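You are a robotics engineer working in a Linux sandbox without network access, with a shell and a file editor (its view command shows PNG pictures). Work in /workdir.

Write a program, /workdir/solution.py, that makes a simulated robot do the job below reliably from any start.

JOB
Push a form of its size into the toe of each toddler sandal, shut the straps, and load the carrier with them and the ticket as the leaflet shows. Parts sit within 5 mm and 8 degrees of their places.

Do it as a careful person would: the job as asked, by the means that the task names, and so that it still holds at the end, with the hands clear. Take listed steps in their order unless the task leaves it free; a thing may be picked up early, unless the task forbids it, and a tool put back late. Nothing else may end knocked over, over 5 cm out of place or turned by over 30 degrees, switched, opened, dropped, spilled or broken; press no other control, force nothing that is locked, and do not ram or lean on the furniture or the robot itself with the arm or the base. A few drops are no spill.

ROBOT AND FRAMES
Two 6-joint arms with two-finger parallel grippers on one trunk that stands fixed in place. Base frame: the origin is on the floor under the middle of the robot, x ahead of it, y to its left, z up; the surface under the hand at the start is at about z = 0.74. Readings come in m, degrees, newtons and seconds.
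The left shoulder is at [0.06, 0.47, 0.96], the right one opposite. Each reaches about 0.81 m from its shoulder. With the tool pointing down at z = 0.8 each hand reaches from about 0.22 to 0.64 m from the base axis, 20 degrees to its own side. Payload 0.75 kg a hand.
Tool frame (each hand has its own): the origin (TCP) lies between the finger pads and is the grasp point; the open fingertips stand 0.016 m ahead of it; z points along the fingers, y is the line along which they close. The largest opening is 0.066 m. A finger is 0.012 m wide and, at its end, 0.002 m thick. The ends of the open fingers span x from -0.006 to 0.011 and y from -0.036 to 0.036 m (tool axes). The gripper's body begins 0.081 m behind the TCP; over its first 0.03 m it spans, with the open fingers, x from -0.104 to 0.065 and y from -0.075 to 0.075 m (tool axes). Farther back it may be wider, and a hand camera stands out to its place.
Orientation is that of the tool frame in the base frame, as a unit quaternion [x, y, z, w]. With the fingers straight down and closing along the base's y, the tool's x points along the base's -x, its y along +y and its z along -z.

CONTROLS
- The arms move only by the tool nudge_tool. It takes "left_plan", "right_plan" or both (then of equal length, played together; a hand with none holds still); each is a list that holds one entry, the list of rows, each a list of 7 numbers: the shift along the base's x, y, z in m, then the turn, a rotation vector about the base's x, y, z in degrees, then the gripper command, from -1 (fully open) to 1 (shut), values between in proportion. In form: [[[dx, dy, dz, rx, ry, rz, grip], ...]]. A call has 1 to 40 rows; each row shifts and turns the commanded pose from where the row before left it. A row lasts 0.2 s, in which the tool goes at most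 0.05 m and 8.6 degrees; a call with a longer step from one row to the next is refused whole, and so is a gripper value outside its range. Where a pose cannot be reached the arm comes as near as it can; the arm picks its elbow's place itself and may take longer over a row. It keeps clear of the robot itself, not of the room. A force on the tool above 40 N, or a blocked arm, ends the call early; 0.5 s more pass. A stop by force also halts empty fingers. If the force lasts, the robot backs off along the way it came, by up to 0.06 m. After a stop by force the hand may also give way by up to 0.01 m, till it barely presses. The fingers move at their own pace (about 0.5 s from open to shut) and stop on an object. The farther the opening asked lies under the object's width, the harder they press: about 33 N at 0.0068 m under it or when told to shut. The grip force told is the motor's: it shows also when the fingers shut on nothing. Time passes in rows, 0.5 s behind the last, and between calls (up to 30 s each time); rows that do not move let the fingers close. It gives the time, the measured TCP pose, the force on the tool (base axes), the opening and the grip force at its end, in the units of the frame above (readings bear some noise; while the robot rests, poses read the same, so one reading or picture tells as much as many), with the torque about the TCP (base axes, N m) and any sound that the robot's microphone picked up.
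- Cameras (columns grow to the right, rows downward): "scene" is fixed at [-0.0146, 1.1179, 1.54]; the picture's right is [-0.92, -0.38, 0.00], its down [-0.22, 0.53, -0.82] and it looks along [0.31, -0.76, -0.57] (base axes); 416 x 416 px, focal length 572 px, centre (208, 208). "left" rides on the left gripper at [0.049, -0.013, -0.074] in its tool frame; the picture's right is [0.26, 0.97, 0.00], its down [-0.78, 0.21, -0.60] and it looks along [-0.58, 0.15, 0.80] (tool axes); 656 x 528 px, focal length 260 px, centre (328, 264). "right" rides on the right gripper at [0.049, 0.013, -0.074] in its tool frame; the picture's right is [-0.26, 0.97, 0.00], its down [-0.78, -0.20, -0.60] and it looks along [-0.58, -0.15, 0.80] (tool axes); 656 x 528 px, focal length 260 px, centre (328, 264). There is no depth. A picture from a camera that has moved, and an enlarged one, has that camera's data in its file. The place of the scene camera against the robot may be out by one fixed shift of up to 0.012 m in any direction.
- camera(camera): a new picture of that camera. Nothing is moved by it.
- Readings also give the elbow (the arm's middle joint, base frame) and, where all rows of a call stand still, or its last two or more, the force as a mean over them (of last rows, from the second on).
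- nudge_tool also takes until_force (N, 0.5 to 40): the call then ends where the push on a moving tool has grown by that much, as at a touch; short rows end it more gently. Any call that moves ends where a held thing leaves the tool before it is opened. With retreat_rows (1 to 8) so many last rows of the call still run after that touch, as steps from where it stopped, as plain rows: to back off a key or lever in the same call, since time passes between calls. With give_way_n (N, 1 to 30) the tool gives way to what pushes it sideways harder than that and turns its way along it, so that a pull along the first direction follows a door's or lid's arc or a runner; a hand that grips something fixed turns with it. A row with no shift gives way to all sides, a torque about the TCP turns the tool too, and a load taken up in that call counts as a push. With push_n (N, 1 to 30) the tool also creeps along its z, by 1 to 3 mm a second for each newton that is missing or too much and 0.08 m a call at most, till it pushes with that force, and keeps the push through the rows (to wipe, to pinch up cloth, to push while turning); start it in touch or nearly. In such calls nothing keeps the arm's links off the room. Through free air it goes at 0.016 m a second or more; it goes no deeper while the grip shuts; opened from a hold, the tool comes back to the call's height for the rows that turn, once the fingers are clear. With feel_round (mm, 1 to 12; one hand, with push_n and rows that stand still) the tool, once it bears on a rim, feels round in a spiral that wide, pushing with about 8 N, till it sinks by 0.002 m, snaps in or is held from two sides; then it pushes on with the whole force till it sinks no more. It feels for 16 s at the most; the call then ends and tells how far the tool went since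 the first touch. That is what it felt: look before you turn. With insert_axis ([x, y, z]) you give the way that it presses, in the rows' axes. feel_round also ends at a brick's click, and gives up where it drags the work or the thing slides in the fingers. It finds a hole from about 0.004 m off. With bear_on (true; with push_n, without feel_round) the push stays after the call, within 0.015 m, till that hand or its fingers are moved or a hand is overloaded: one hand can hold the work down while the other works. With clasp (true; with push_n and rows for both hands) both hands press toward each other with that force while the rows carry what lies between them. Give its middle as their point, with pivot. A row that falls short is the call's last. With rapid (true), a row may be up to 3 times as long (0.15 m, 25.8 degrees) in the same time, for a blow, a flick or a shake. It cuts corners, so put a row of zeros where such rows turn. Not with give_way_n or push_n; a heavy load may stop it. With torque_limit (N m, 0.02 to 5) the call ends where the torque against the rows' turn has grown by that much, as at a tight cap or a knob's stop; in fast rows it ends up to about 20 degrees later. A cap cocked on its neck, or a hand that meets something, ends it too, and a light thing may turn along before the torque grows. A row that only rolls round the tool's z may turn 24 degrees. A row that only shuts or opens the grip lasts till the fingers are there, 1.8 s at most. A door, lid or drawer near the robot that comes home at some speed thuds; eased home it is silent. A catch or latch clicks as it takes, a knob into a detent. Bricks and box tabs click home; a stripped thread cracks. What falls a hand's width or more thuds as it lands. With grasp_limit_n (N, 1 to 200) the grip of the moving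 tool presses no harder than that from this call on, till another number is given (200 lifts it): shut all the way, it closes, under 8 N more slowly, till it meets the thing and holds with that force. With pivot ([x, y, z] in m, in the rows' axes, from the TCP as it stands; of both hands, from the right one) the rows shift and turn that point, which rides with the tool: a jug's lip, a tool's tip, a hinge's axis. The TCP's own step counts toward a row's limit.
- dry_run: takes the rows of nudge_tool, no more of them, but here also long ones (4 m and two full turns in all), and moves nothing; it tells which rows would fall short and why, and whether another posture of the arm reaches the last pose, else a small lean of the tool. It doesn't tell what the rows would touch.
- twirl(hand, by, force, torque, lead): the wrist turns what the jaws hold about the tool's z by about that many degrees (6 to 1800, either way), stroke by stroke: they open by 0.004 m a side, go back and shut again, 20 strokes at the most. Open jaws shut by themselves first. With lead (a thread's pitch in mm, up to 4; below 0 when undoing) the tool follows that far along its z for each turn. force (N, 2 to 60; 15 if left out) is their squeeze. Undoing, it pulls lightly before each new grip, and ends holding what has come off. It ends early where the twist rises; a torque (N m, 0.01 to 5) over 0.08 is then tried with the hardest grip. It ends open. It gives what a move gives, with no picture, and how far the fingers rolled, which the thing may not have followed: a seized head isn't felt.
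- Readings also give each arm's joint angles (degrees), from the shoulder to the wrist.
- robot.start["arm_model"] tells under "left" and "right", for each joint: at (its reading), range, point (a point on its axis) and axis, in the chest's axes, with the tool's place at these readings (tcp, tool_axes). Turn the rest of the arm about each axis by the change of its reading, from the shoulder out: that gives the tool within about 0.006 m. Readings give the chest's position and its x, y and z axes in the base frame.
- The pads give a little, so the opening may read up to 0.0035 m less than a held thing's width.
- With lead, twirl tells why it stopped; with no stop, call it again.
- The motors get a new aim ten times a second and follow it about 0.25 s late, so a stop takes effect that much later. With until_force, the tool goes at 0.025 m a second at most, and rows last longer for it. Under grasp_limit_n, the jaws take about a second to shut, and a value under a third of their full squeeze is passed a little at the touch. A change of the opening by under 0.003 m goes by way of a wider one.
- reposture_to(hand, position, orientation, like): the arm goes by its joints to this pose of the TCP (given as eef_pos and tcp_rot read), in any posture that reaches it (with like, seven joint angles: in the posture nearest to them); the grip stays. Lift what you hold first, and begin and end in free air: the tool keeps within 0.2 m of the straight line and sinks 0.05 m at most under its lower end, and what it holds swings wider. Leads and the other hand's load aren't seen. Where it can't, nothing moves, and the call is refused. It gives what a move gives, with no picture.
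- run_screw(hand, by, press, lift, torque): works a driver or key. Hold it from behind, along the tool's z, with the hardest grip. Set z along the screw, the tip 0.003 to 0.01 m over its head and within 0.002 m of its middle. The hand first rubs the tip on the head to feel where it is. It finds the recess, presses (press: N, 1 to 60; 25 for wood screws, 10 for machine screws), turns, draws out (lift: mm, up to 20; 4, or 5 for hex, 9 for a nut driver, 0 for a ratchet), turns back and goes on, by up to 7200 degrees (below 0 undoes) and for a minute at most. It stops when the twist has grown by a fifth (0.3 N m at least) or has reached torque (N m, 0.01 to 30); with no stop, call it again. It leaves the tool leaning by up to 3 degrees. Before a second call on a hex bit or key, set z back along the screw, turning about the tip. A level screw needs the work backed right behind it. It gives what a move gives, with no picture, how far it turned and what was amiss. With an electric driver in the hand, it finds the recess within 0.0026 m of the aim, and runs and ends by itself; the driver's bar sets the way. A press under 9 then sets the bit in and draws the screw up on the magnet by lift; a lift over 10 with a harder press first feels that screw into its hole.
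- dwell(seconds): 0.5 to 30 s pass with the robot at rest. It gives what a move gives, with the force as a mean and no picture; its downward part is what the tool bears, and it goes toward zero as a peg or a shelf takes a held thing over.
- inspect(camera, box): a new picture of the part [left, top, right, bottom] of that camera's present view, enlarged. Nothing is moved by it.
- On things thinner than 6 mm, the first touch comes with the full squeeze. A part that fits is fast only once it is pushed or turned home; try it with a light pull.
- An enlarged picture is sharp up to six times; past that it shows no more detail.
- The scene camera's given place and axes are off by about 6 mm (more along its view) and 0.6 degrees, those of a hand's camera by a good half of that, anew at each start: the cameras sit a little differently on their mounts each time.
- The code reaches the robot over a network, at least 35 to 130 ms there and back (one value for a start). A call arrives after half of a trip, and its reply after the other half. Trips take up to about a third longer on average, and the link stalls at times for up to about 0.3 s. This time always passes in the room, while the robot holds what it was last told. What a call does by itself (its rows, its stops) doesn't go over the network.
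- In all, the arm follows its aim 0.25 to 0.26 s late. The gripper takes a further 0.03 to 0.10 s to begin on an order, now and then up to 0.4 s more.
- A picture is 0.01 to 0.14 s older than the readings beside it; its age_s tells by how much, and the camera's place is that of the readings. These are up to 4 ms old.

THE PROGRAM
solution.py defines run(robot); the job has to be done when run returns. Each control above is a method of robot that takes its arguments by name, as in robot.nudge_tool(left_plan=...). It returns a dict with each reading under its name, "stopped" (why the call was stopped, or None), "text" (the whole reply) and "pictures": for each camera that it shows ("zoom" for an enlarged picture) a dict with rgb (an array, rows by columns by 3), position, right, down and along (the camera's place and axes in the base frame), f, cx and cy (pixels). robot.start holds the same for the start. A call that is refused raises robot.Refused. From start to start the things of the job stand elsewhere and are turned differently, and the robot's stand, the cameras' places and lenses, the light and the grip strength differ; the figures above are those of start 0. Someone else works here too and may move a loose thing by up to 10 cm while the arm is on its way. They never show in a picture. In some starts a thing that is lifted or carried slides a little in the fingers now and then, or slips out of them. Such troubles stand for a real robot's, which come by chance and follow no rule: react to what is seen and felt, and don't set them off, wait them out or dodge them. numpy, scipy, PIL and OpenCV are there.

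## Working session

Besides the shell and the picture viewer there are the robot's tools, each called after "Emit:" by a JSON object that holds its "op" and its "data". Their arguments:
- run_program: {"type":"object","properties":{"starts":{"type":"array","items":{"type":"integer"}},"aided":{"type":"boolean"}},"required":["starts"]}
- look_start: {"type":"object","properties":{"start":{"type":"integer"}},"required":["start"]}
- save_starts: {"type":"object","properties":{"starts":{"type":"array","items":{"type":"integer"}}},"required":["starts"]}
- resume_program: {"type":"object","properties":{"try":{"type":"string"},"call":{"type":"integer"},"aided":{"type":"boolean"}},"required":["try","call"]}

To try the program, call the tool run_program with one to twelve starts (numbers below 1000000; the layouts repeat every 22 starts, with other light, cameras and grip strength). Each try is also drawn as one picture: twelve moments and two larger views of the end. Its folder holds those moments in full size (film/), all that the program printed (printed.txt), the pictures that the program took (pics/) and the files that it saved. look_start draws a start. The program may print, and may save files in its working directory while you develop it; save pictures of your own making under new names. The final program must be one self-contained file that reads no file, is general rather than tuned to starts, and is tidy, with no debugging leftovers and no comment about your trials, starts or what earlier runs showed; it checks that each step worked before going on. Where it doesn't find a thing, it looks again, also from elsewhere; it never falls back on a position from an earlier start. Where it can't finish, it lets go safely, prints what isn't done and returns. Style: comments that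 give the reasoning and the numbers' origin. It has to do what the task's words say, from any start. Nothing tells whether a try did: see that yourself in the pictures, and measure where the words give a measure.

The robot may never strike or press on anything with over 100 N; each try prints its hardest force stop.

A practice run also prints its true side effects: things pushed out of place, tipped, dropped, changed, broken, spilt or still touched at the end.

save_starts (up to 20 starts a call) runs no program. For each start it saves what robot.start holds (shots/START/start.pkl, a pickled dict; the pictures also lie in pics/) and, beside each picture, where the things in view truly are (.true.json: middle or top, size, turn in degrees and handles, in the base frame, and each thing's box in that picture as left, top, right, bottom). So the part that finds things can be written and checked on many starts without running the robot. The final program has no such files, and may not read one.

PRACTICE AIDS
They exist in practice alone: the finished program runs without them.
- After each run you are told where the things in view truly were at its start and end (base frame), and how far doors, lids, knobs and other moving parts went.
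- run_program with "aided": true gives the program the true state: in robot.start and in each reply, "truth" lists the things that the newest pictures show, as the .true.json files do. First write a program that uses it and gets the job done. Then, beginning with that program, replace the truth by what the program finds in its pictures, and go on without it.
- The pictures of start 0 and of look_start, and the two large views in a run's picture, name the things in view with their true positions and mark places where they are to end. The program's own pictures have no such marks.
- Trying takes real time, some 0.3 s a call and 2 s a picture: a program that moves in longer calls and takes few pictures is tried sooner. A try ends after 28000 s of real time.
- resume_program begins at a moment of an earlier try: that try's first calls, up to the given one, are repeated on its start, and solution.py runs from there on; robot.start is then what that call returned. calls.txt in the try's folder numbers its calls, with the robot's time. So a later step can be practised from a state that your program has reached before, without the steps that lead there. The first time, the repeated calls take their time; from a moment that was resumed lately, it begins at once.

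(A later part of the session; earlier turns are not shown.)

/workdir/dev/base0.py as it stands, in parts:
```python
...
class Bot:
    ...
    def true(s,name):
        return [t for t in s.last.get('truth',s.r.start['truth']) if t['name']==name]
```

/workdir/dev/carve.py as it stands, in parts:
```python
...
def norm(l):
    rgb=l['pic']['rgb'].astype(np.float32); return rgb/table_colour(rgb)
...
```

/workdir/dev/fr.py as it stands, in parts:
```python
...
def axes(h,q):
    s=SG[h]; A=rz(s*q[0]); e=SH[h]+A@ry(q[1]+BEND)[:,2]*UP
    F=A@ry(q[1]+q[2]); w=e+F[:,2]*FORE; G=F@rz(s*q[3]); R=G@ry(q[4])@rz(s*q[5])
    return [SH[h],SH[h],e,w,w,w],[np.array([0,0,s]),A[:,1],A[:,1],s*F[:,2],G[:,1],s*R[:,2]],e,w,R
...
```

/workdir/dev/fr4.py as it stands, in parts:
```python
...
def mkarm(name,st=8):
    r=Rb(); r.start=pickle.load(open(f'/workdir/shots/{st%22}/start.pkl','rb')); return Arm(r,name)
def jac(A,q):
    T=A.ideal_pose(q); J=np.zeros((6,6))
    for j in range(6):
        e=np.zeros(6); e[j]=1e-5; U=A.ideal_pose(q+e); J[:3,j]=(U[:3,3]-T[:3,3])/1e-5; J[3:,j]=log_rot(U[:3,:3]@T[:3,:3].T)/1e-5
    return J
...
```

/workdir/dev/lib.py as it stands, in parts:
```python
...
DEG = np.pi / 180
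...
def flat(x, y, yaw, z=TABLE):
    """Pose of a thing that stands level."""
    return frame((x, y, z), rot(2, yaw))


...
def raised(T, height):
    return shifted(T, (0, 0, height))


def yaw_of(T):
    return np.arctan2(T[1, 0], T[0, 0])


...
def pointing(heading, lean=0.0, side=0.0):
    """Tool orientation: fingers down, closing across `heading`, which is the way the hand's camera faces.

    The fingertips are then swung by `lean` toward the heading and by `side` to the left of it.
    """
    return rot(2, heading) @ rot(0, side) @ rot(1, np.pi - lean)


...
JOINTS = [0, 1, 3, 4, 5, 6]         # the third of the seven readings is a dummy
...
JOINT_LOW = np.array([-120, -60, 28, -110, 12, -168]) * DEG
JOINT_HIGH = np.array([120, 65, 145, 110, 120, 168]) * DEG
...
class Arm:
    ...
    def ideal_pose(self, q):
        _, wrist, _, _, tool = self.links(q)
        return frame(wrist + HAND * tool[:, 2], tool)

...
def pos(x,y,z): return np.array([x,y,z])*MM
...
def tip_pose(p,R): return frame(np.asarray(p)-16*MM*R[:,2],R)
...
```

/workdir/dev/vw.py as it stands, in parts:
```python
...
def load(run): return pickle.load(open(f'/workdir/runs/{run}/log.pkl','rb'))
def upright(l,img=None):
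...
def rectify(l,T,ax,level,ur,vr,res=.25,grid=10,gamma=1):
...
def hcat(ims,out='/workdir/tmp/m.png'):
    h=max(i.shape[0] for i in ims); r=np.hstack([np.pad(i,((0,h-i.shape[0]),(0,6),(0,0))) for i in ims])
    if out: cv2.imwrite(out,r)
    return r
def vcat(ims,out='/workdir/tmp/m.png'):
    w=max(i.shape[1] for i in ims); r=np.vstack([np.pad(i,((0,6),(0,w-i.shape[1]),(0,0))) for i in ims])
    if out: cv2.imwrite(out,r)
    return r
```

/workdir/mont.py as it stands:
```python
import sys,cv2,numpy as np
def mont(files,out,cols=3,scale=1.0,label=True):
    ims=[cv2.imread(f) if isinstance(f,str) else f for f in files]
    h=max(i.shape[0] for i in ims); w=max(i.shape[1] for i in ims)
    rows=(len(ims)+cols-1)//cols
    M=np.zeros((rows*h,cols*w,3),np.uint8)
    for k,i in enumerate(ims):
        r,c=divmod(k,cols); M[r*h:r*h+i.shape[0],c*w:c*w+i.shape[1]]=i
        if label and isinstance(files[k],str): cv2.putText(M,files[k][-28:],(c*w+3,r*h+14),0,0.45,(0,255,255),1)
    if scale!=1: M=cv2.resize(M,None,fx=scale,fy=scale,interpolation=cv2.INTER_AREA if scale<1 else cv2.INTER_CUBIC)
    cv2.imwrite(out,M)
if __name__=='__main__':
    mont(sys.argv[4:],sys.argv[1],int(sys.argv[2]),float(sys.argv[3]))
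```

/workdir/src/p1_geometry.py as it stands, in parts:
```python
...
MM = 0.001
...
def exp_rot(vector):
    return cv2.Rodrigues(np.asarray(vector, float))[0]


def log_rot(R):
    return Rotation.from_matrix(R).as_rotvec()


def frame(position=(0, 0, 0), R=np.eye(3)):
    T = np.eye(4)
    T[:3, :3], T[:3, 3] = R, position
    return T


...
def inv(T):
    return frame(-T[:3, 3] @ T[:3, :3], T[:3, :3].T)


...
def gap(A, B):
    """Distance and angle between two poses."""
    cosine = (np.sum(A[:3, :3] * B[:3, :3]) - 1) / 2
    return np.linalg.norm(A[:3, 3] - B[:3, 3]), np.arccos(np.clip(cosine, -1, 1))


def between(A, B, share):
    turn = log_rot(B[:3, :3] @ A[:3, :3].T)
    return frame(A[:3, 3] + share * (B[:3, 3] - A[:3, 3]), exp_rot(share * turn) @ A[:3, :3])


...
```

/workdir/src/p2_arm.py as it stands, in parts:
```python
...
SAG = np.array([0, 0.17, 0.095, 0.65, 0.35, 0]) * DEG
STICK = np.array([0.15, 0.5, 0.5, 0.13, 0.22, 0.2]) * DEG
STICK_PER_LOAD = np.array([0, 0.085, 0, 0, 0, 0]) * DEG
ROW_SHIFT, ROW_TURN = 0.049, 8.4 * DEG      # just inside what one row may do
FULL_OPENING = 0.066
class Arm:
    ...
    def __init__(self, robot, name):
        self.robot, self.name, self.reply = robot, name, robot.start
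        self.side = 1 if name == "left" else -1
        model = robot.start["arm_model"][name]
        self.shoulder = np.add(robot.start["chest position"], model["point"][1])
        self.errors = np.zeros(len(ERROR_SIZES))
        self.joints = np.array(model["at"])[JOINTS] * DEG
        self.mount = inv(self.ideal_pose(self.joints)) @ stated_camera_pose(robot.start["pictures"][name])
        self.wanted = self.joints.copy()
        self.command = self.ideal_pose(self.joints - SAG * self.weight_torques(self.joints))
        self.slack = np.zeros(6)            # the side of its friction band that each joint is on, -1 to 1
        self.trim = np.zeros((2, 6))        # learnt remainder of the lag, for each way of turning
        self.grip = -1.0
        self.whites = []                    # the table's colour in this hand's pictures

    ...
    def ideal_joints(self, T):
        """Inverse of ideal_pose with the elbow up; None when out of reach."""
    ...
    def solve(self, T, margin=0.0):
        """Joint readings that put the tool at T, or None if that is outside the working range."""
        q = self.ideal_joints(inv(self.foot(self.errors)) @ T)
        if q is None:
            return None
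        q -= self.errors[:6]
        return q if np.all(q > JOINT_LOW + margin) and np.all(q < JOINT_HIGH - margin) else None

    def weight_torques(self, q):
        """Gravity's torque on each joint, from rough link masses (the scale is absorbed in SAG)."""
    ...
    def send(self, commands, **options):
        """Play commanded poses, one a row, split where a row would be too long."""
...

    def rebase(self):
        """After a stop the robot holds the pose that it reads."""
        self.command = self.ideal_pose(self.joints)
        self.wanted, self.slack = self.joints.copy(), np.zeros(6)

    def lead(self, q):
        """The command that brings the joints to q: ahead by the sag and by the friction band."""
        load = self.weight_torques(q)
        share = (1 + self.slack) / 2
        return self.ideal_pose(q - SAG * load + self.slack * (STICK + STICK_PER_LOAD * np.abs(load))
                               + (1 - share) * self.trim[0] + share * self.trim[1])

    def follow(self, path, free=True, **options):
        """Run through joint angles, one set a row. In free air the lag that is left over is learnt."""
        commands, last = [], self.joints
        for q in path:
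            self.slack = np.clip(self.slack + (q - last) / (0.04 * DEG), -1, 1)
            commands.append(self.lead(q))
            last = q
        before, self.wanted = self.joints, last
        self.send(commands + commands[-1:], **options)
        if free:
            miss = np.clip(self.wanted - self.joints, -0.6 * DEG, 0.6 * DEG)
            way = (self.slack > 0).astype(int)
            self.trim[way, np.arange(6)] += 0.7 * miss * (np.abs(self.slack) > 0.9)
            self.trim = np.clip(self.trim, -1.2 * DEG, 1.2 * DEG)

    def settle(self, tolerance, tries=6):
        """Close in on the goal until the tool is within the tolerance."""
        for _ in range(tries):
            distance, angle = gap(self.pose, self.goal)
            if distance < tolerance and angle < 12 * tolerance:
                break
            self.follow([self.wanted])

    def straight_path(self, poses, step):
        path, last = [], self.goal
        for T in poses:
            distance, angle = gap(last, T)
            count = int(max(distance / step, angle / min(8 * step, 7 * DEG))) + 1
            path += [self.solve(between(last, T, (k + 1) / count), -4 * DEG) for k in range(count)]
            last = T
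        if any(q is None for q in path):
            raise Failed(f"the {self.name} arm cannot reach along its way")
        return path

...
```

View /workdir/tmp/m.png

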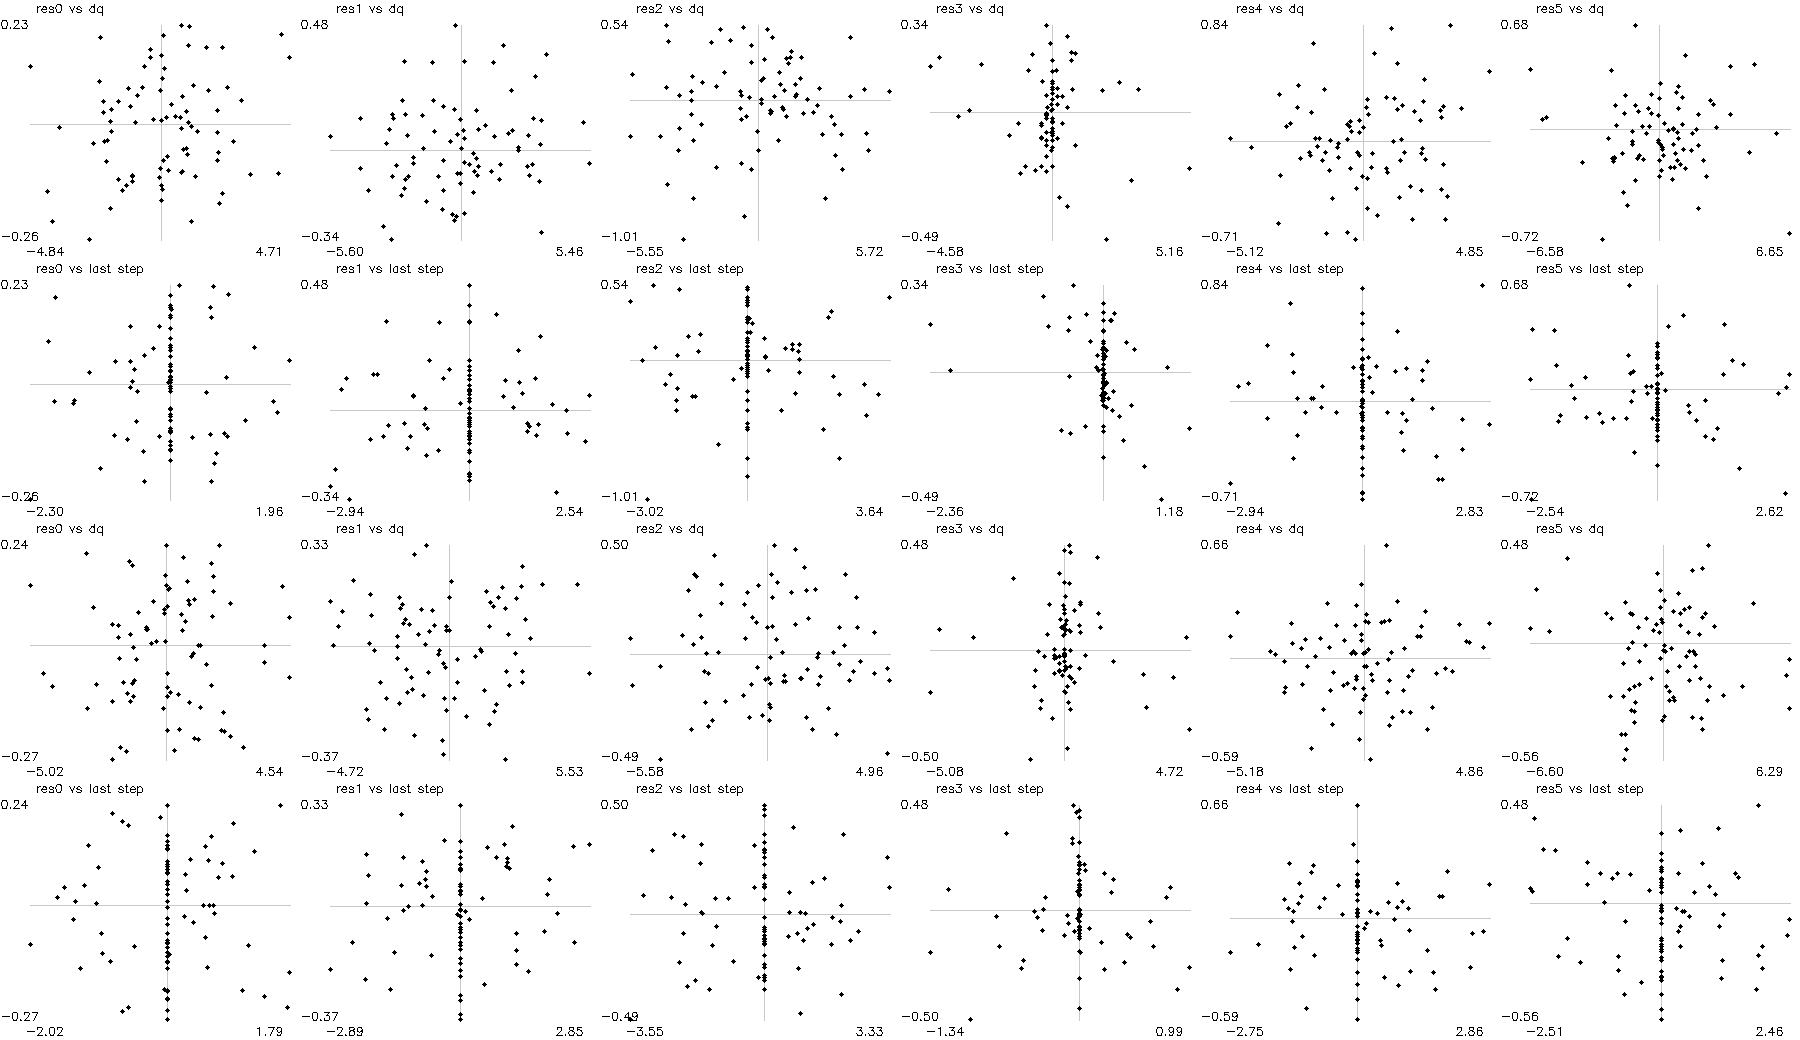

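```bash
cd /workdir/dev && cat > t4.py <<'E'
from fr4 import *
np.set_printoptions(precision=3,suppress=True,linewidth=200)
R=[]
for st in range(22):
    for n in 'left','right':
        A=mkarm(n,st); s=A.robot.start
        q=np.array(s[n+'_joint angles'])[JOINTS]*DEG
        R.append(np.r_[(A.ideal_pose(q)[:3,3]-s[n+'_eef_pos'])*1e3,(A.ideal_pose(A.joints)[:3,3]-s[n+'_eef_pos'])*1e3,A.mount[:3,3]*1e3*[1,A.side,1]])
R=np.array(R); print(R.mean(0),R.std(0)); print(s['arm_model']['right']['at'],s['right_joint angles'],s['right_eef_pos'],s['right_tcp_rot'])
D=load('016_start8')['D']
for i,d in enumerate(D):
    if len(d['cmd'])==8 and np.ptp(d['cmd'],axis=0).max()==0: print(i,((A.ideal_pose(d['q'])[:3,3]-A.ideal_pose(d['q0'])[:3,3])*1e3).round(1),((d['q']-d['q0'])/DEG).round(2),d['slack'].round())
E
python3 t4.py
```

```text
[ -0.061   0.029   0.054  -0.056   0.065   0.014  48.589 -12.914 -73.791] [0.201 0.234 0.305 0.108 0.171 0.148 0.339 0.363 0.298]
[51.62, 15.58, 0.0, 79.16, 0.07, 85.97, 51.55] [51.6, 15.6, 0.0, 79.2, 0.1, 86.0, 51.6] [0.3297, -0.1296, 1.0085] [0.0, 1.0, -0.004, -0.003]
7 [ 0.5 -0.2  0.2] [-0.03  0.11 -0.21 -0.01  0.16  0.1 ] [-1.  1. -1. -1.  1. -1.]
10 [ 0.5 -0.2  0.3] [-0.02  0.01 -0.08  0.   -0.02 -0.13] [-1.  1. -1. -1.  1. -1.]
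21 [-0.4 -0.5 -0.1] [-0.03 -0.1   0.16  0.   -0.06 -0.03] [-1. -1.  1.  1.  1. -1.]
28 [-0.3 -0.3 -0.2] [-0.04 -0.04  0.1   0.03 -0.03 -0.08] [-1. -1.  1.  1. -1. -1.]
35 [-0.9 -0.1  0.1] [ 0.03 -0.1   0.14  0.01  0.05 -0.  ] [ 1. -1.  1. -1.  1.  1.]
45 [-0.3 -0.4 -0.1] [-0.   -0.06  0.1  -0.05 -0.    0.14] [-1. -1.  1.  1. -1. -1.]
47 [0.6 0.8 0.4] [-0.01  0.14 -0.3   0.16  0.12 -0.25] [ 1.  1. -1.  1.  1. -1.]
49 [0.5 0.2 0.4] [-0.02  0.02 -0.09 -0.   -0.04 -0.01] [-1.  1. -1.  1.  1. -1.]
58 [0.1 0.4 0.3] [ 0.02  0.19 -0.41 -0.02  0.29  0.1 ] [ 1.  1. -1. -1.  1.  1.]
63 [0.3 0.1 0.2] [-0.01 -0.2   0.34  0.01 -0.42 -0.06] [-1. -1.  1.  1. -1. -1.]
69 [ 0.4 -0.2  0.3] [-0.02 -0.   -0.06  0.   -0.04 -0.03] [-1.  1. -1. -1.  1. -1.]
78 [-0.4 -0.1  0. ] [ 0.02 -0.07  0.12 -0.02 -0.03  0.04] [ 1. -1.  1. -1. -1.  1.]
91 [-0.2 -0.3  0.3] [-0.02 -0.16  0.2  -0.   -0.15  0.08] [-1. -1.  1.  1.  1. -1.]
94 [-0.2  0.4  0.1] [ 0.05 -0.19  0.32 -0.   -0.33  0.04] [ 1.  1. -1.  1.  1.  1.]
97 [0.3 0.  0.1] [-0.01  0.07 -0.15  0.    0.08 -0.01] [-1.  1. -1.  1.  1.  1.]
99 [ 0.1  0.3 -0.1] [ 0.02 -0.03  0.08 -0.   -0.15  0.02] [ 1.  1. -1.  1.  1.  1.]
105 [0.2 0.3 0.2] [ 0.01 -0.01 -0.02  0.   -0.07 -0.  ] [ 1.  1. -1. -1.  1.  1.]
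109 [-0.2 -0.3 -1.2] [-0.01  0.06  0.13  0.   -0.09 -0.01] [ 1.  1.  1.  1. -1. -1.]
114 [-0.4 -0.2  0.3] [ 0.02 -0.11  0.13 -0.   -0.03  0.02] [ 1. -1.  1. -1.  1.  1.]
132 [-0.5 -0.1  0.1] [ 0.04 -0.09  0.09 -0.03 -0.01  0.06] [ 1. -1.  1. -1. -1.  1.]
148 [ 0.3 -0.   0.1] [-0.01  0.07 -0.15  0.    0.08 -0.01] [-1.  1. -1.  1.  1. -1.]
156 [0.3 0.1 0.2] [-0.02  0.06 -0.13  0.    0.08  0.08] [-1.  1. -1. -0.  1. -1.]
```

```bash
cd /workdir && ls runs/015_start8/film; python3 -c "
import cv2
im=cv2.imread('runs/015_start8/film.png'); print(im.shape)
"; python3 - <<'E'
import json
d=json.load(open('/workdir/shots/8/pics/000_scene.true.json')) if __import__('os').path.exists('/workdir/shots/8/pics/000_scene.true.json') else None
print(json.dumps(d)[:1500])
E
```

```text
00_0s.png
01_19s.png
02_29s.png
03_40s.png
04_52s.png
05_68s.png
06_80s.png
07_92s.png
08_105s.png
09_119s.png
10_126s.png
11_137s.png
(1000, 1280, 3)
{"time_s": 0.0, "things": [{"name": "sandal carrier", "centre": [0.529, 0.026, 0.754], "size": [0.42, 0.216, 0.029], "yaw": -88.0, "tilt": 0, "foot_top_z": [0.74, 0.769], "box": [92, 148, 220, 258]}, {"name": "pink left toddler sandal", "centre": [0.36, -0.358, 0.77], "size": [0.076, 0.177, 0.059], "yaw": -102.0, "tilt": 0, "foot_top_z": [0.74, 0.799], "box": [227, 117, 280, 143]}, {"name": "large toe form", "centre": [0.312, 0.182, 0.757], "size": [0.052, 0.075, 0.035], "yaw": -159.0, "tilt": 0, "foot_top_z": [0.74, 0.775], "box": [221, 236, 245, 260]}, {"name": "pink right toddler sandal", "centre": [0.604, 0.385, 0.77], "size": [0.076, 0.177, 0.059], "yaw": 19.0, "tilt": 0, "foot_top_z": [0.74, 0.799], "box": [42, 248, 88, 333]}, {"name": "large toe form", "centre": [0.344, -0.052, 0.757], "size": [0.052, 0.075, 0.035], "yaw": 15.0, "tilt": 0, "foot_top_z":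 [0.74, 0.775], "box": [229, 171, 248, 198]}, {"name": "yellow left toddler sandal", "centre": [0.529, -0.352, 0.767], "size": [0.068, 0.158, 0.053], "yaw": 17.0, "tilt": 0, "foot_top_z": [0.74, 0.793], "box": [191, 108, 212, 142]}, {"name": "small toe form", "centre": [0.311, 0.048, 0.756], "size": [0.047, 0.067, 0.031], "yaw": 176.0, "tilt": 0, "foot_top_z": [0.74, 0.771], "box": [233, 203, 253, 221]}, {"name": "yellow right toddler sandal", "centre": [0.408, 0.395, 0.767], "size": [0.068, 0.158, 0.053], "yaw": -174.0, "tilt": 0, "foot_top_z": [0.74, 0.793], "box": [136, 280, 181, 352]}, {"name": "small toe form", "cen
```

View /workdir/runs/015_start8/film.png

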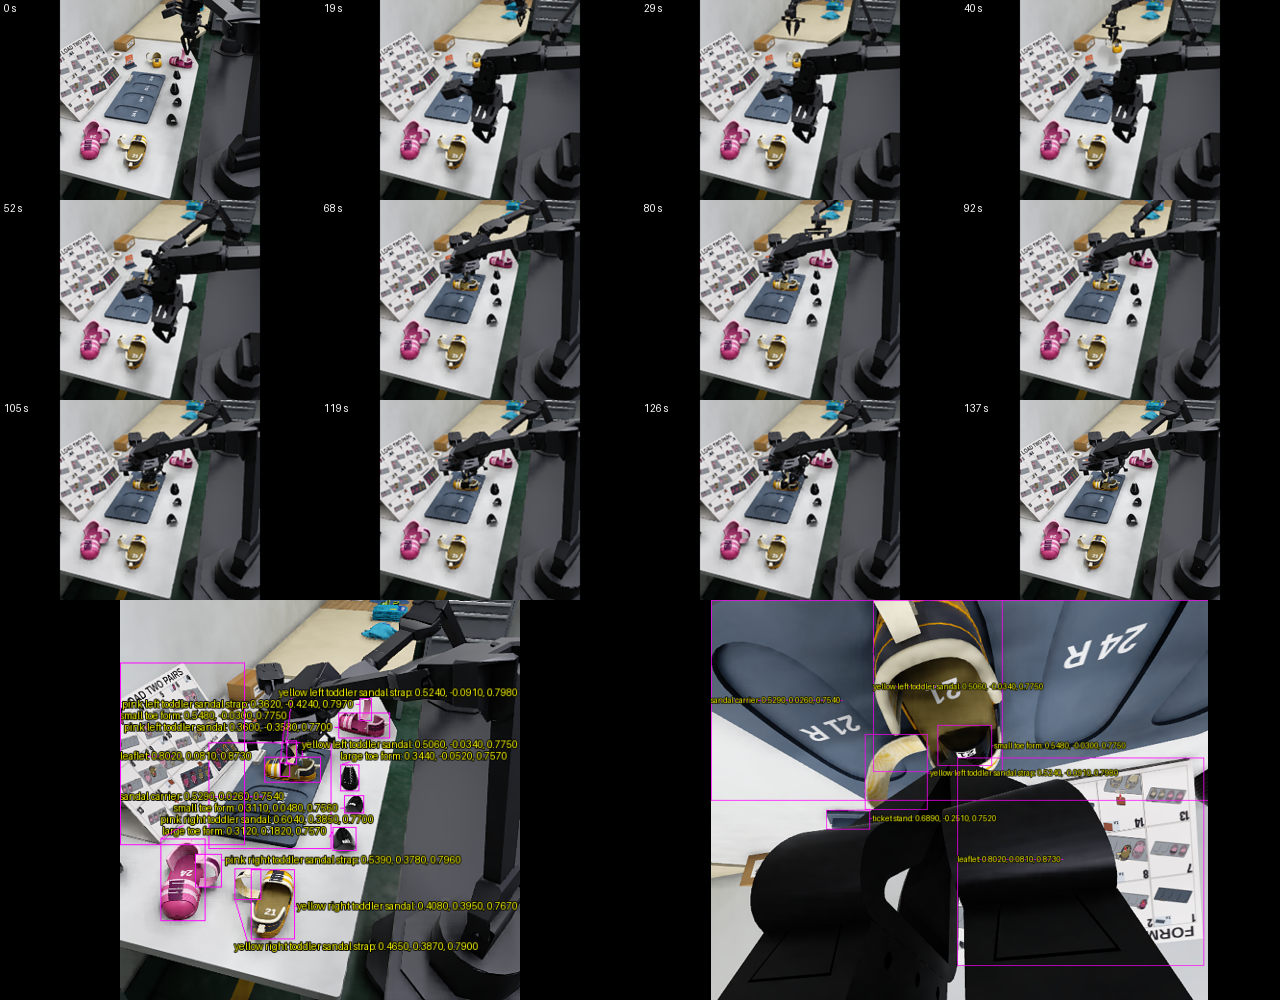

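```bash
cd /workdir/dev && cat >> fr5.py <<'E'
    
E
python3 - <<'E'
import sys; sys.path.insert(0,'/workdir/dev')
from fr4 import *
rows=[]
for run,st in ('016_start8',8),('016_start1',1):
    D=load(run)['D']
    for arm in 'left','right':
        A=mkarm(arm,st); E=[d for d in D if d['arm']==arm][1:]
        X=[];Y=[]
        for d in E:
            J=jac(A,d['q']); X.append(np.c_[np.eye(6),J*d['slack']]); Y.append(J@(d['q']-d['wanted']))
        X,Y=np.array(X),np.array(Y); w=1/np.r_[[.0008]*3,[.2*DEG]*3]
        x=np.linalg.lstsq((X*w[:,None]).reshape(-1,12),(Y*w).ravel(),rcond=None)[0]; r=(Y-X@x)[:,:3]*1e3
        print((x[6:]/DEG).round(2),r.std(0),(Y-X@x)[:,3:].std(0)/DEG)
        for i in range(1,len(E)):
            dist=np.linalg.norm(A.ideal_pose(E[i]['wanted'])[:3,3]-A.ideal_pose(E[i-1]['wanted'])[:3,3])*1e3
            rows.append((dist,(E[i]['slack'][1:3]*E[i-1]['slack'][1:3]>0).all(),r[i]@r[i-1],r[i]@r[i]))
rows=np.array(rows)
for lo,hi in (-1,1),(1,6),(6,15),(15,40),(40,999):
  for same in 0,1:
    m=(rows[:,0]>lo)&(rows[:,0]<hi)&(rows[:,1]==same)
    if m.any(): print(lo,hi,same,m.sum(),rows[m,2].mean().round(2),rows[m,3].mean().round(2))
E
```

```text
[0.   0.02 0.08 0.01 0.07 0.06] [0.7913 0.6719 1.0278] [0.164  0.2412 0.1196]
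[ 0.1   0.1   0.06 -0.05 -0.    0.13] [0.6393 0.6495 0.7748] [0.1244 0.2344 0.14  ]
[-0.03  0.11  0.14 -0.01  0.05  0.02] [0.6518 0.5986 0.7997] [0.1974 0.2769 0.164 ]
[ 0.19  0.2   0.02 -0.17 -0.08  0.21] [0.6258 0.6498 0.756 ] [0.2075 0.2648 0.1332]
-1 1 1 48 1.28 1.54
1 6 0 55 0.5 2.04
1 6 1 27 0.71 2.57
6 15 0 54 0.42 1.5
6 15 1 39 0.47 1.29
15 40 0 55 0.24 1.16
15 40 1 22 0.56 1.72
40 999 0 20 0.2 1.28
40 999 1 15 -0.21 1.06
```

```bash
cd /workdir && python3 - <<'E'
s=open('src/p2_arm.py').read()
s=s.replace("""STICK = np.array([0.15, 0.5, 0.5, 0.13, 0.22, 0.2]) * DEG
""","""STICK = np.array([0.2, 0.6, 0.57, 0.1, 0.22, 0.28]) * DEG
""")
s=s.replace("""ROW_SHIFT, ROW_TURN""","""SCATTER = np.repeat([0.8 * MM, 0.2 * DEG], 3)       # of the tool's pose, when all that is made up for
ROW_SHIFT, ROW_TURN""",1)
s=s.replace("""        self.trim = np.zeros((2, 6))        # learnt remainder of the lag, for each way of turning
""","""        self.stick = STICK.copy()
        # Covariance of the errors of the two things that are learnt on the way: command and stick.
        self.doubt = np.diag(np.r_[5 * SCATTER, [0.1 * DEG] * 6] ** 2)
""")
a=s.index("    def rebase(self):"); b=s.index("    def straight_path")
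s=s[:a]+'''    def rebase(self):
        """After a stop the robot holds about the pose that it reads; the next free move tells how nearly."""
        self.command = self.ideal_pose(self.joints)
        self.wanted, self.slack = self.joints.copy(), np.zeros(6)
        self.doubt[:6, :6] += np.diag((15 * SCATTER) ** 2)

    def lead(self, q):
        """The joint command that brings the joints to q: ahead by the sag and by the friction band."""
        load = self.weight_torques(q)
        return q - SAG * load + self.slack * (self.stick + STICK_PER_LOAD * np.abs(load))

    def follow(self, path, free=True, trim=0.0, **options):
        """Run through joint angles, one set a row. In free air the lag that is left over is learnt."""
        commands, last = [], self.joints
        for q in path:
            self.slack = np.clip(self.slack + (q - last) / (0.04 * DEG), -1, 1)
            commands.append(self.ideal_pose(self.lead(q) + trim))
            last = q
        self.wanted = last
        self.send(commands + commands[-1:], **options)
        if free:
            self.learn()

    def learn(self):
        """One step of a Kalman filter on the tool's miss, which errors of command and stick add up to."""
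        wanted = self.ideal_pose(self.wanted)
        per_joint = [difference(self.ideal_pose(self.wanted + 1e-4 * step), wanted) / 1e-4 for step in np.eye(6)]
        slopes = np.c_[np.eye(6), -np.transpose(per_joint) * self.slack]
        self.doubt[:6, :6] += np.diag((0.2 * SCATTER) ** 2)
        spread = slopes @ self.doubt @ slopes.T + np.diag(SCATTER ** 2)
        miss = difference(self.ideal_pose(self.joints), wanted)
        if miss @ np.linalg.solve(spread, miss) < 60:       # a larger miss means that something was touched
            gain = self.doubt @ slopes.T @ np.linalg.inv(spread)
            x = gain @ miss
            self.command = frame(self.command[:3, 3] + x[:3], exp_rot(x[3:6]) @ self.command[:3, :3])
            self.stick += x[6:]
            self.doubt -= gain @ slopes @ self.doubt
        else:
            self.doubt[:6, :6] += np.diag(SCATTER ** 2)

    def settle(self, tolerance, tries=6):
        """Close in on the goal until the tool is within the tolerance."""
        for _ in range(tries):
            distance, angle = gap(self.pose, self.goal)
            if distance < tolerance and angle < 12 * tolerance:
                break
            unexplained = self.ideal_joints(self.command) - self.lead(self.joints)
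            self.follow([self.wanted], free=False, trim=0.7 * unexplained)

'''+s[b:]
open('src/p2_arm.py','w').write(s)
s=open('src/p1_geometry.py').read()
s=s.replace('''def between(A, B, share):''','''def difference(A, B):
    """Shift and rotation vector from B to A, in the base's axes."""
    return np.r_[A[:3, 3] - B[:3, 3], log_rot(A[:3, :3] @ B[:3, :3].T)]


def between(A, B, share):''')
open('src/p1_geometry.py','w').write(s)
E
cd dev; python3 -c "
from vw import *
L=load('x11')['log']
mont([upright(L[i]) for i in (13,14,17,18,21,22,23,49)],'/workdir/tmp/m.png',4,.7)
"
```

```text
(no output)
```

View /workdir/tmp/m.png

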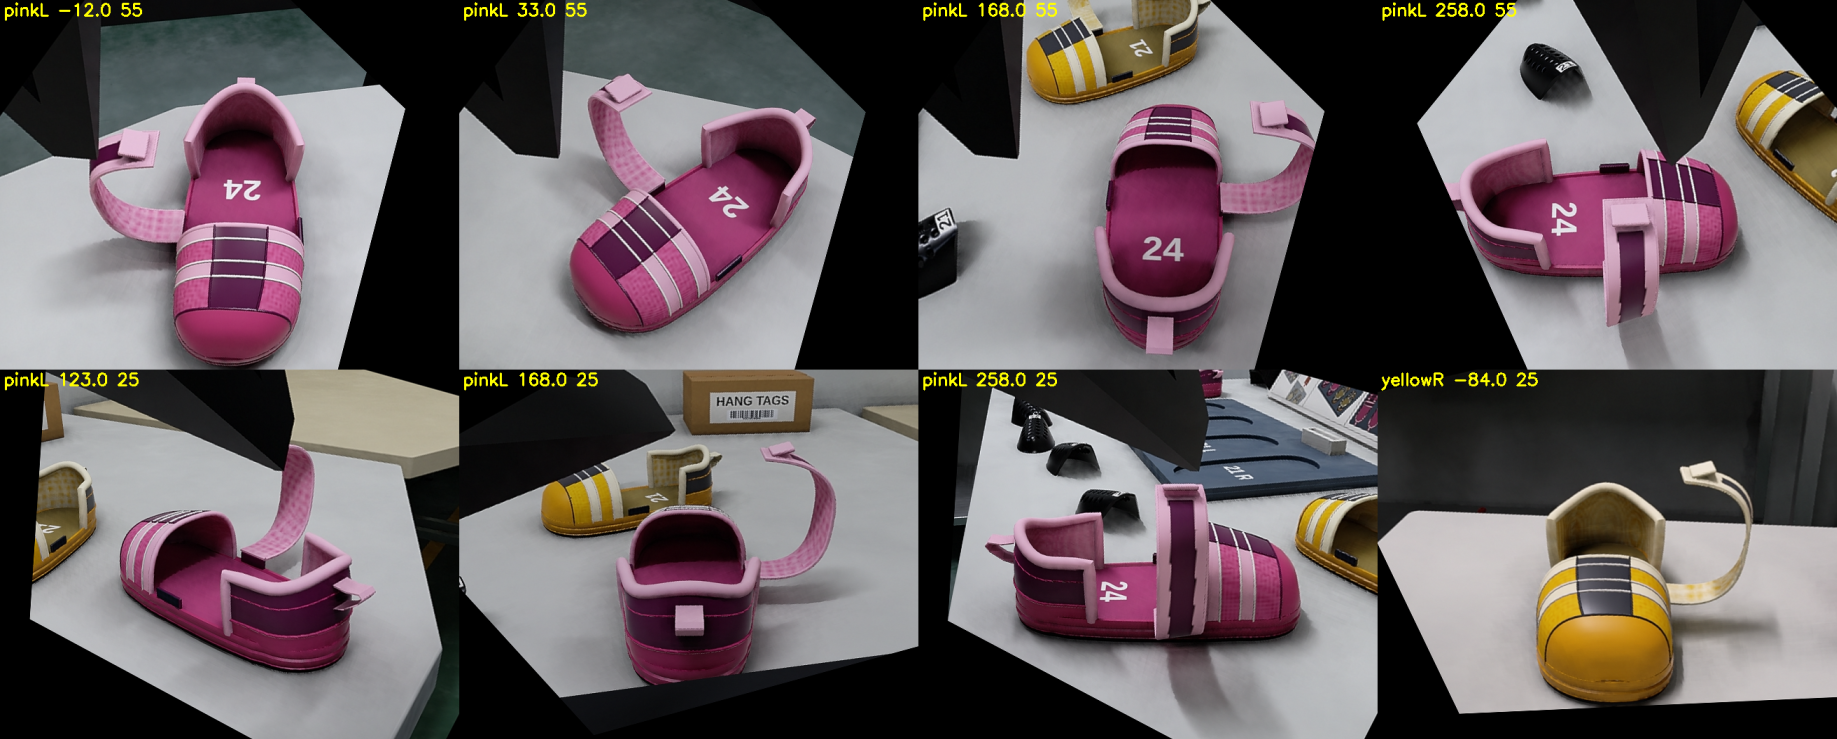

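```bash
cd /workdir/dev && cat > lay.py <<'E'
from fr4 import *
import json,glob
def layout(st):
    th={}
    for f in glob.glob(f'/workdir/shots/{st}/pics/*.true.json'):
        for t in json.load(open(f))['things']: th[(t['name'],tuple(t['centre']))]=t
    out={}
    for (n,_),t in sorted(th.items()):
        T=flat(t['centre'][0],t['centre'][1],(t['yaw']+90)*DEG)
        if 'toddler sandal' in n and 'strap' not in n: T=T@frame(pos(7*(1 if 'pink' in n else .895),0,0))
        out.setdefault(n,[]).append(T)
    return out
POCK={'24L':(-12,157.5,1),'24R':(-12,45.5,1),'21L':(-20.2,-58,.895),'21R':(-20.2,-158.5,.895)}
if __name__=='__main__':
  for st in range(22):
    Y=layout(st); C=Y['sandal carrier'][0]; A=[mkarm('left',st),mkarm('right',st)]
    def minlean(T,p,hd=0):
        r=''
        for a in A:
            ok=[l for l in range(-40,91,5) if a.solve(T@tip_pose(p,pointing(hd,l*DEG))) is not None]
            r+=a.name[0].upper()+('%3d'%min(ok) if ok else '  -')+' '
        return r
    hd=0 if abs(yaw_of(C))<1.5 else np.pi
    print('%2d'%st,A[0].shoulder.round(3),' | '.join(n+' '+minlean(C@frame(pos(x,y,7)),pos(0,0,18),hd) for n,(x,y,k) in POCK.items()),'| hold',minlean(C,pos(88.7,-111,70),hd),'| tick',minlean(Y['lot ticket'][0],pos(0,0,65)))
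E
python3 lay.py
```

```text
Traceback (most recent call last):
  File "/workdir/dev/lay.py", line 16, in <module>
    Y=layout(st); C=Y['sandal carrier'][0]; A=[mkarm('left',st),mkarm('right',st)]
  File "/workdir/dev/lay.py", line 9, in layout
    T=flat(t['centre'][0],t['centre'][1],(t['yaw']+90)*DEG)
                                          ~^^^^^^^
KeyError: 'yaw'
```

```bash
cd /workdir/dev && sed -i "s/        T=flat(t\['centre'\]\[0\]/        if 'yaw' not in t: continue\n        T=flat(t['centre'][0]/" lay.py && python3 lay.py
```

```text
 0 [0.06 0.47 0.96] 24L L-15 R  -  | 24R L  0 R  -  | 21L L 25 R  -  | 21R L  - R 10  | hold L  - R  -  | tick L  - R 50 
 1 [0.06 0.47 0.96] 24L L  0 R  -  | 24R L 25 R  -  | 21L L  - R 35  | 21R L  - R 10  | hold L  - R 60  | tick L  - R 30 
 2 [0.06 0.47 0.96] 24L L  0 R  -  | 24R L  - R 30  | 21L L  - R  0  | 21R L  - R-10  | hold L  - R 20  | tick L  - R 10 
 3 [0.06 0.47 0.96] 24L L  - R  0  | 24R L  - R 25  | 21L L 15 R  -  | 21R L -5 R  -  | hold L-30 R  -  | tick L  - R 10 
 4 [0.06 0.47 0.96] 24L L 10 R  -  | 24R L 25 R  -  | 21L L  - R 35  | 21R L  - R  0  | hold L  - R 45  | tick L  - R 50 
 5 [0.06 0.47 0.96] 24L L  5 R  -  | 24R L 25 R  -  | 21L L  - R 40  | 21R L  - R  0  | hold L  - R 50  | tick L  - R-20 
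 6 [0.06 0.47 0.96] 24L L 10 R  -  | 24R L  - R 15  | 21L L  - R-10  | 21R L  - R-20  | hold L  - R 10  | tick L  - R-10 
 7 [0.06 0.47 0.96] 24L L-10 R  -  | 24R L  5 R  -  | 21L L 35 R 25  | 21R L  - R-10  | hold L  - R 35  | tick L  - R 30 
 8 [0.06 0.47 0.96] 24L L-15 R  -  | 24R L  5 R  -  | 21L L  - R 15  | 21R L  - R -5  | hold L  - R 30  | tick L  - R  - 
 9 [0.06 0.47 0.96] 24L L  5 R  -  | 24R L  - R 35  | 21L L  - R  5  | 21R L  - R-10  | hold L  - R 25  | tick L  - R  - 
10 [0.06 0.47 0.96] 24L L-30 R  -  | 24R L-15 R  -  | 21L L  0 R  -  | 21R L 40 R 10  | hold L 55 R  -  | tick L  - R 15 
11 [0.06 0.47 0.96] 24L L  0 R  -  | 24R L 25 R  -  | 21L L  - R 15  | 21R L  - R-10  | hold L  - R 30  | tick L  - R 15 
12 [0.06 0.47 0.96] 24L L-20 R  -  | 24R L -5 R  -  | 21L L 25 R  -  | 21R L  - R 25  | hold L  - R  -  | tick L  - R  - 
13 [0.06 0.47 0.96] 24L L-15 R  -  | 24R L  5 R  -  | 21L L  - R 10  | 21R L  - R-10  | hold L  - R 25  | tick L  - R 35 
14 [0.06 0.47 0.96] 24L L  0 R  -  | 24R L  - R 30  | 21L L  - R  5  | 21R L  - R-10  | hold L  - R 25  | tick L  - R 30 
15 [0.06 0.47 0.96] 24L L  0 R  -  | 24R L 40 R 15  | 21L L  - R-10  | 21R L  - R-25  | hold L  - R  5  | tick L  - R 10 
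16 [0.06 0.47 0.96] 24L L -5 R  -  | 24R L 20 R  -  | 21L L  - R 15  | 21R L  - R-10  | hold L  - R 30  | tick L  - R 30 
17 [0.06 0.47 0.96] 24L L  - R  -  | 24R L  - R 15  | 21L L  - R  0  | 21R L  - R-10  | hold L  - R 20  | tick L  - R 15 
18 [0.06 0.47 0.96] 24L L -5 R  -  | 24R L 10 R  -  | 21L L  - R 15  | 21R L  - R-10  | hold L  - R 30  | tick L  - R 15 
19 [0.06 0.47 0.96] 24L L-20 R  -  | 24R L  0 R  -  | 21L L 35 R 10  | 21R L  - R-15  | hold L  - R 25  | tick L  - R 30 
20 [0.06 0.47 0.96] 24L L  - R-15  | 24R L 30 R 10  | 21L L -5 R  -  | 21R L-25 R  -  | hold L-40 R  -  | tick L  - R 30 
21 [0.06 0.47 0.96] 24L L-15 R  -  | 24R L  0 R  -  | 21L L 30 R 20  | 21R L  - R-10  | hold L  - R 35  | tick L  - R 40 
```

```bash
cd /workdir/dev && cat > lay2.py <<'E'
from lay import *
a=mkarm('right',0); print(a.robot.start['arm_model']['right']['range'])
for st in range(22):
    Y=layout(st); C=Y['sandal carrier'][0]; a=mkarm('right',st); Tk=Y['lot ticket'][0]
    H=C@flat(.0887,-.111,0 if abs(yaw_of(C))<1.5 else np.pi,.005)
    s=''
    for al in 0,5,10,15,20,25,30:
        ok=[l for l in range(0,91,5) if all(a.solve(raised(T@tip_pose(pos(0,0,60),pointing(al*DEG,l*DEG)),h)) is not None for T in (H,Tk) for h in (0,.03))]
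        s+=' a%d:%7s'%(al,'%d-%d'%(min(ok),max(ok)) if ok else '-')
    print('%2d'%st,s)
E
python3 lay2.py
```

```text
[[-175.0, 175.0], [-104.0, 70.0], [0.0, 0.0], [2.0, 178.0], [-175.0, 175.0], [-105.0, 126.0], [-175.0, 175.0]]
 0  a0:      - a5:      - a10:      - a15:      - a20:      - a25:      - a30:      -
 1  a0:      - a5:      - a10:      - a15:  45-45 a20:  45-50 a25:  45-50 a30:  45-50
 2  a0:  20-50 a5:  20-55 a10:  20-55 a15:  20-45 a20:  20-40 a25:  20-40 a30:  20-45
 3  a0:      - a5:      - a10:      - a15:      - a20:  40-50 a25:  35-50 a30:  35-55
 4  a0:  55-65 a5:  60-65 a10:      - a15:      - a20:      - a25:      - a30:      -
 5  a0:  50-65 a5:  45-75 a10:  40-65 a15:  35-60 a20:  35-55 a25:  35-50 a30:  35-45
 6  a0:  10-55 a5:  10-55 a10:  10-50 a15:  10-40 a20:  10-40 a25:  10-40 a30:  10-40
 7  a0:  35-70 a5:  30-65 a10:  30-60 a15:  25-55 a20:  25-45 a25:  25-45 a30:  25-45
 8  a0:      - a5:  40-65 a10:  30-60 a15:  30-60 a20:  25-55 a25:  25-45 a30:  25-45
 9  a0:      - a5:  55-55 a10:  45-55 a15:  40-45 a20:  35-45 a25:  35-45 a30:  35-45
10  a0:      - a5:      - a10:      - a15:  55-60 a20:  50-55 a25:  45-55 a30:  45-45
11  a0:  30-55 a5:  25-60 a10:  25-65 a15:  25-60 a20:  25-55 a25:  25-50 a30:  25-45
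12  a0:      - a5:      - a10:      - a15:      - a20:      - a25:      - a30:      -
13  a0:  35-65 a5:  35-65 a10:  40-60 a15:  40-55 a20:  55-55 a25:      - a30:      -
14  a0:  30-45 a5:  30-50 a10:  30-55 a15:  30-45 a20:  30-45 a25:  35-40 a30:  35-45
15  a0:  10-55 a5:  10-50 a10:  10-40 a15:  10-40 a20:  10-40 a25:  10-40 a30:  10-40
16  a0:  30-50 a5:  30-45 a10:  30-45 a15:  30-45 a20:  30-50 a25:  30-50 a30:  30-45
17  a0:  20-55 a5:  20-55 a10:  20-45 a15:  20-40 a20:  20-40 a25:  20-45 a30:  20-55
18  a0:  30-50 a5:  25-55 a10:  25-55 a15:  25-60 a20:  25-55 a25:  25-55 a30:  25-45
19  a0:  30-45 a5:  35-50 a10:  35-60 a15:  35-60 a20:  35-55 a25:  40-50 a30:  45-45
20  a0:      - a5:      - a10:      - a15:  40-60 a20:  35-55 a25:  30-45 a30:  30-45
21  a0:  40-60 a5:  40-55 a10:  40-50 a15:  40-50 a20:  40-50 a25:  40-55 a30:  40-45
```

```bash
cd /workdir/dev && cat > lay2.py <<'E'
from lay import *
import lib
lib.JOINT_HIGH[:]=np.array([120,68.5,145,165,120,168])*DEG; lib.JOINT_LOW[:]=np.array([-120,-60,20,-165,8,-168])*DEG
for st in (0,1,3,4,5,9,10,12,13,20):
  Y=layout(st); C=Y['sandal carrier'][0]; Tk=Y['lot ticket'][0]
  H=C@flat(.0887,-.111,0 if abs(yaw_of(C))<1.5 else np.pi,.005)
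  for nm,a,TT in ('R hold',mkarm('right',st),[H]),('R tick',mkarm('right',st),[Tk]),('L hold',mkarm('left',st),[H]):
    s=''
    for al in -10,0,5,10,15,20,25,30,35,40:
        al*=-a.side
        ok=[l for l in range(0,91,5) if all(a.solve(raised(T@tip_pose(pos(0,0,65),pointing(al*DEG,l*DEG)),h)) is not None for T in TT for h in (0,.03))]
        s+=' a%d:%6s'%(abs(al),'%d-%d'%(min(ok),max(ok)) if ok else '-')
    print('%2d'%st,nm,s)
E
python3 lay2.py
```

```text
 0 R hold  a10:     - a0:     - a5: 60-65 a10: 50-75 a15: 45-80 a20: 45-85 a25: 40-85 a30: 40-85 a35: 40-55 a40: 40-55
 0 R tick  a10: 45-55 a0: 45-85 a5: 45-80 a10: 50-80 a15: 50-75 a20: 60-65 a25:     - a30:     - a35:     - a40:     -
 0 L hold  a10:     - a0:     - a5:     - a10:     - a15:     - a20:     - a25:     - a30: 60-70 a35: 55-75 a40: 55-60
 1 R hold  a10:     - a0: 50-75 a5: 45-80 a10: 45-85 a15: 40-85 a20: 40-90 a25: 40-70 a30: 40-55 a35: 40-80 a40: 40-90
 1 R tick  a10: 30-90 a0: 30-85 a5: 30-70 a10: 30-50 a15: 30-70 a20: 30-90 a25: 30-90 a30: 30-90 a35: 35-90 a40: 35-85
 1 L hold  a10:     - a0:     - a5:     - a10:     - a15:     - a20:     - a25:     - a30:     - a35:     - a40:     -
 3 R hold  a10:     - a0:     - a5:     - a10: 45-70 a15: 40-80 a20: 35-85 a25: 35-90 a30: 30-90 a35: 30-90 a40: 30-90
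 3 R tick  a10: 10-90 a0: 10-65 a5: 10-40 a10: 10-40 a15: 10-65 a20: 10-75 a25: 10-90 a30: 10-90 a35: 10-90 a40: 10-90
 3 L hold  a10:  0-90 a0:  0-90 a5:  0-90 a10:  0-90 a15:  0-85 a20:  0-80 a25:  0-70 a30:  0-65 a35:  0-60 a40:  0-50
 4 R hold  a10:     - a0: 40-80 a5: 35-85 a10: 35-90 a15: 30-90 a20: 30-90 a25: 30-90 a30: 30-85 a35: 30-65 a40: 30-50
 4 R tick  a10: 45-75 a0: 45-80 a5: 50-80 a10: 55-70 a15:     - a20:     - a25:     - a30:     - a35:     - a40:     -
 4 L hold  a10:     - a0:     - a5:     - a10:     - a15:     - a20:     - a25:     - a30:     - a35:     - a40:     -
 5 R hold  a10:     - a0: 45-75 a5: 40-80 a10: 35-85 a15: 35-90 a20: 35-90 a25: 30-90 a30: 30-80 a35: 30-65 a40: 30-50
 5 R tick  a10:  0-90 a0:  0-90 a5:  0-90 a10:  0-90 a15:  0-90 a20:  0-85 a25:  0-80 a30:  0-70 a35:  0-65 a40:  0-55
 5 L hold  a10:     - a0:     - a5:     - a10:     - a15:     - a20:     - a25:     - a30:     - a35:     - a40:     -
 9 R hold  a10: 25-90 a0: 25-90 a5: 20-90 a10: 20-90 a15: 20-75 a20: 20-65 a25: 20-45 a30: 20-65 a35: 20-80 a40: 20-90
 9 R tick  a10:     - a0:     - a5: 45-75 a10: 40-80 a15: 35-85 a20: 35-90 a25: 30-90 a30: 30-90 a35: 30-85 a40: 30-70
 9 L hold  a10:     - a0:     - a5:     - a10:     - a15:     - a20:     - a25:     - a30:     - a35:     - a40:     -
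10 R hold  a10:     - a0:     - a5:     - a10: 55-70 a15: 50-80 a20: 45-85 a25: 40-85 a30: 40-90 a35: 40-80 a40: 40-55
10 R tick  a10: 20-85 a0: 15-90 a5: 15-90 a10: 15-90 a15: 15-90 a20: 15-90 a25: 15-90 a30: 15-75 a35: 15-65 a40: 15-40
10 L hold  a10:     - a0: 45-75 a5: 40-80 a10: 35-85 a15: 35-90 a20: 35-90 a25: 30-90 a30: 30-85 a35: 30-70 a40: 30-50
12 R hold  a10:     - a0:     - a5:     - a10:     - a15:     - a20:     - a25:     - a30:     - a35:     - a40:     -
12 R tick  a10:     - a0:     - a5:     - a10:     - a15:     - a20: 55-65 a25: 50-75 a30: 45-80 a35: 40-85 a40: 40-85
12 L hold  a10:     - a0:     - a5:     - a10:     - a15:     - a20:     - a25: 60-70 a30: 55-75 a35: 55-80 a40: 50-75
13 R hold  a10: 30-85 a0: 25-90 a5: 25-90 a10: 25-90 a15: 25-90 a20: 20-90 a25: 20-70 a30: 20-45 a35: 20-45 a40: 20-70
13 R tick  a10: 30-90 a0: 30-90 a5: 30-90 a10: 35-85 a15: 40-80 a20: 45-75 a25: 55-55 a30:     - a35:     - a40:     -
13 L hold  a10:     - a0:     - a5:     - a10:     - a15:     - a20:     - a25:     - a30:     - a35:     - a40:     -
20 R hold  a10:     - a0:     - a5:     - a10: 45-65 a15: 35-75 a20: 30-85 a25: 30-90 a30: 30-90 a35: 25-90 a40: 25-90
20 R tick  a10: 35-75 a0: 30-90 a5: 25-90 a10: 25-90 a15: 25-90 a20: 25-90 a25: 25-80 a30: 25-65 a35: 25-45 a40: 25-65
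20 L hold  a10:  0-90 a0:  0-90 a5:  0-90 a10:  0-80 a15:  0-75 a20:  0-70 a25:  0-65 a30:  0-60 a35:  0-55 a40:  0-50
```

```bash
cd /workdir/dev && python3 -c "
from vw import *
X=load('x11'); L=X['log']; print(X.keys())
C=flat(.5278,.026,1.48*DEG)
a=[rectify(L[i],C,(1,0),z,(-150,-70),(70,110),res=.15,grid=5) for i,z in ((39,29),(40,29),(38,29))]
Tk=flat(.6876,-.2508,-35*DEG)
b=[rectify(L[33],Tk,(1,2),-1,(-45,45),(0,90),res=.17,grid=5),rectify(L[36],Tk,(1,0),24,(-45,45),(-30,30),res=.17,grid=5),rectify(L[35],Tk,(0,2),27,(-30,30),(0,90),res=.17,grid=5)]
vcat([hcat(a,None),hcat(b,None)])
"
```

```text
dict_keys(['log', 'car'])
```

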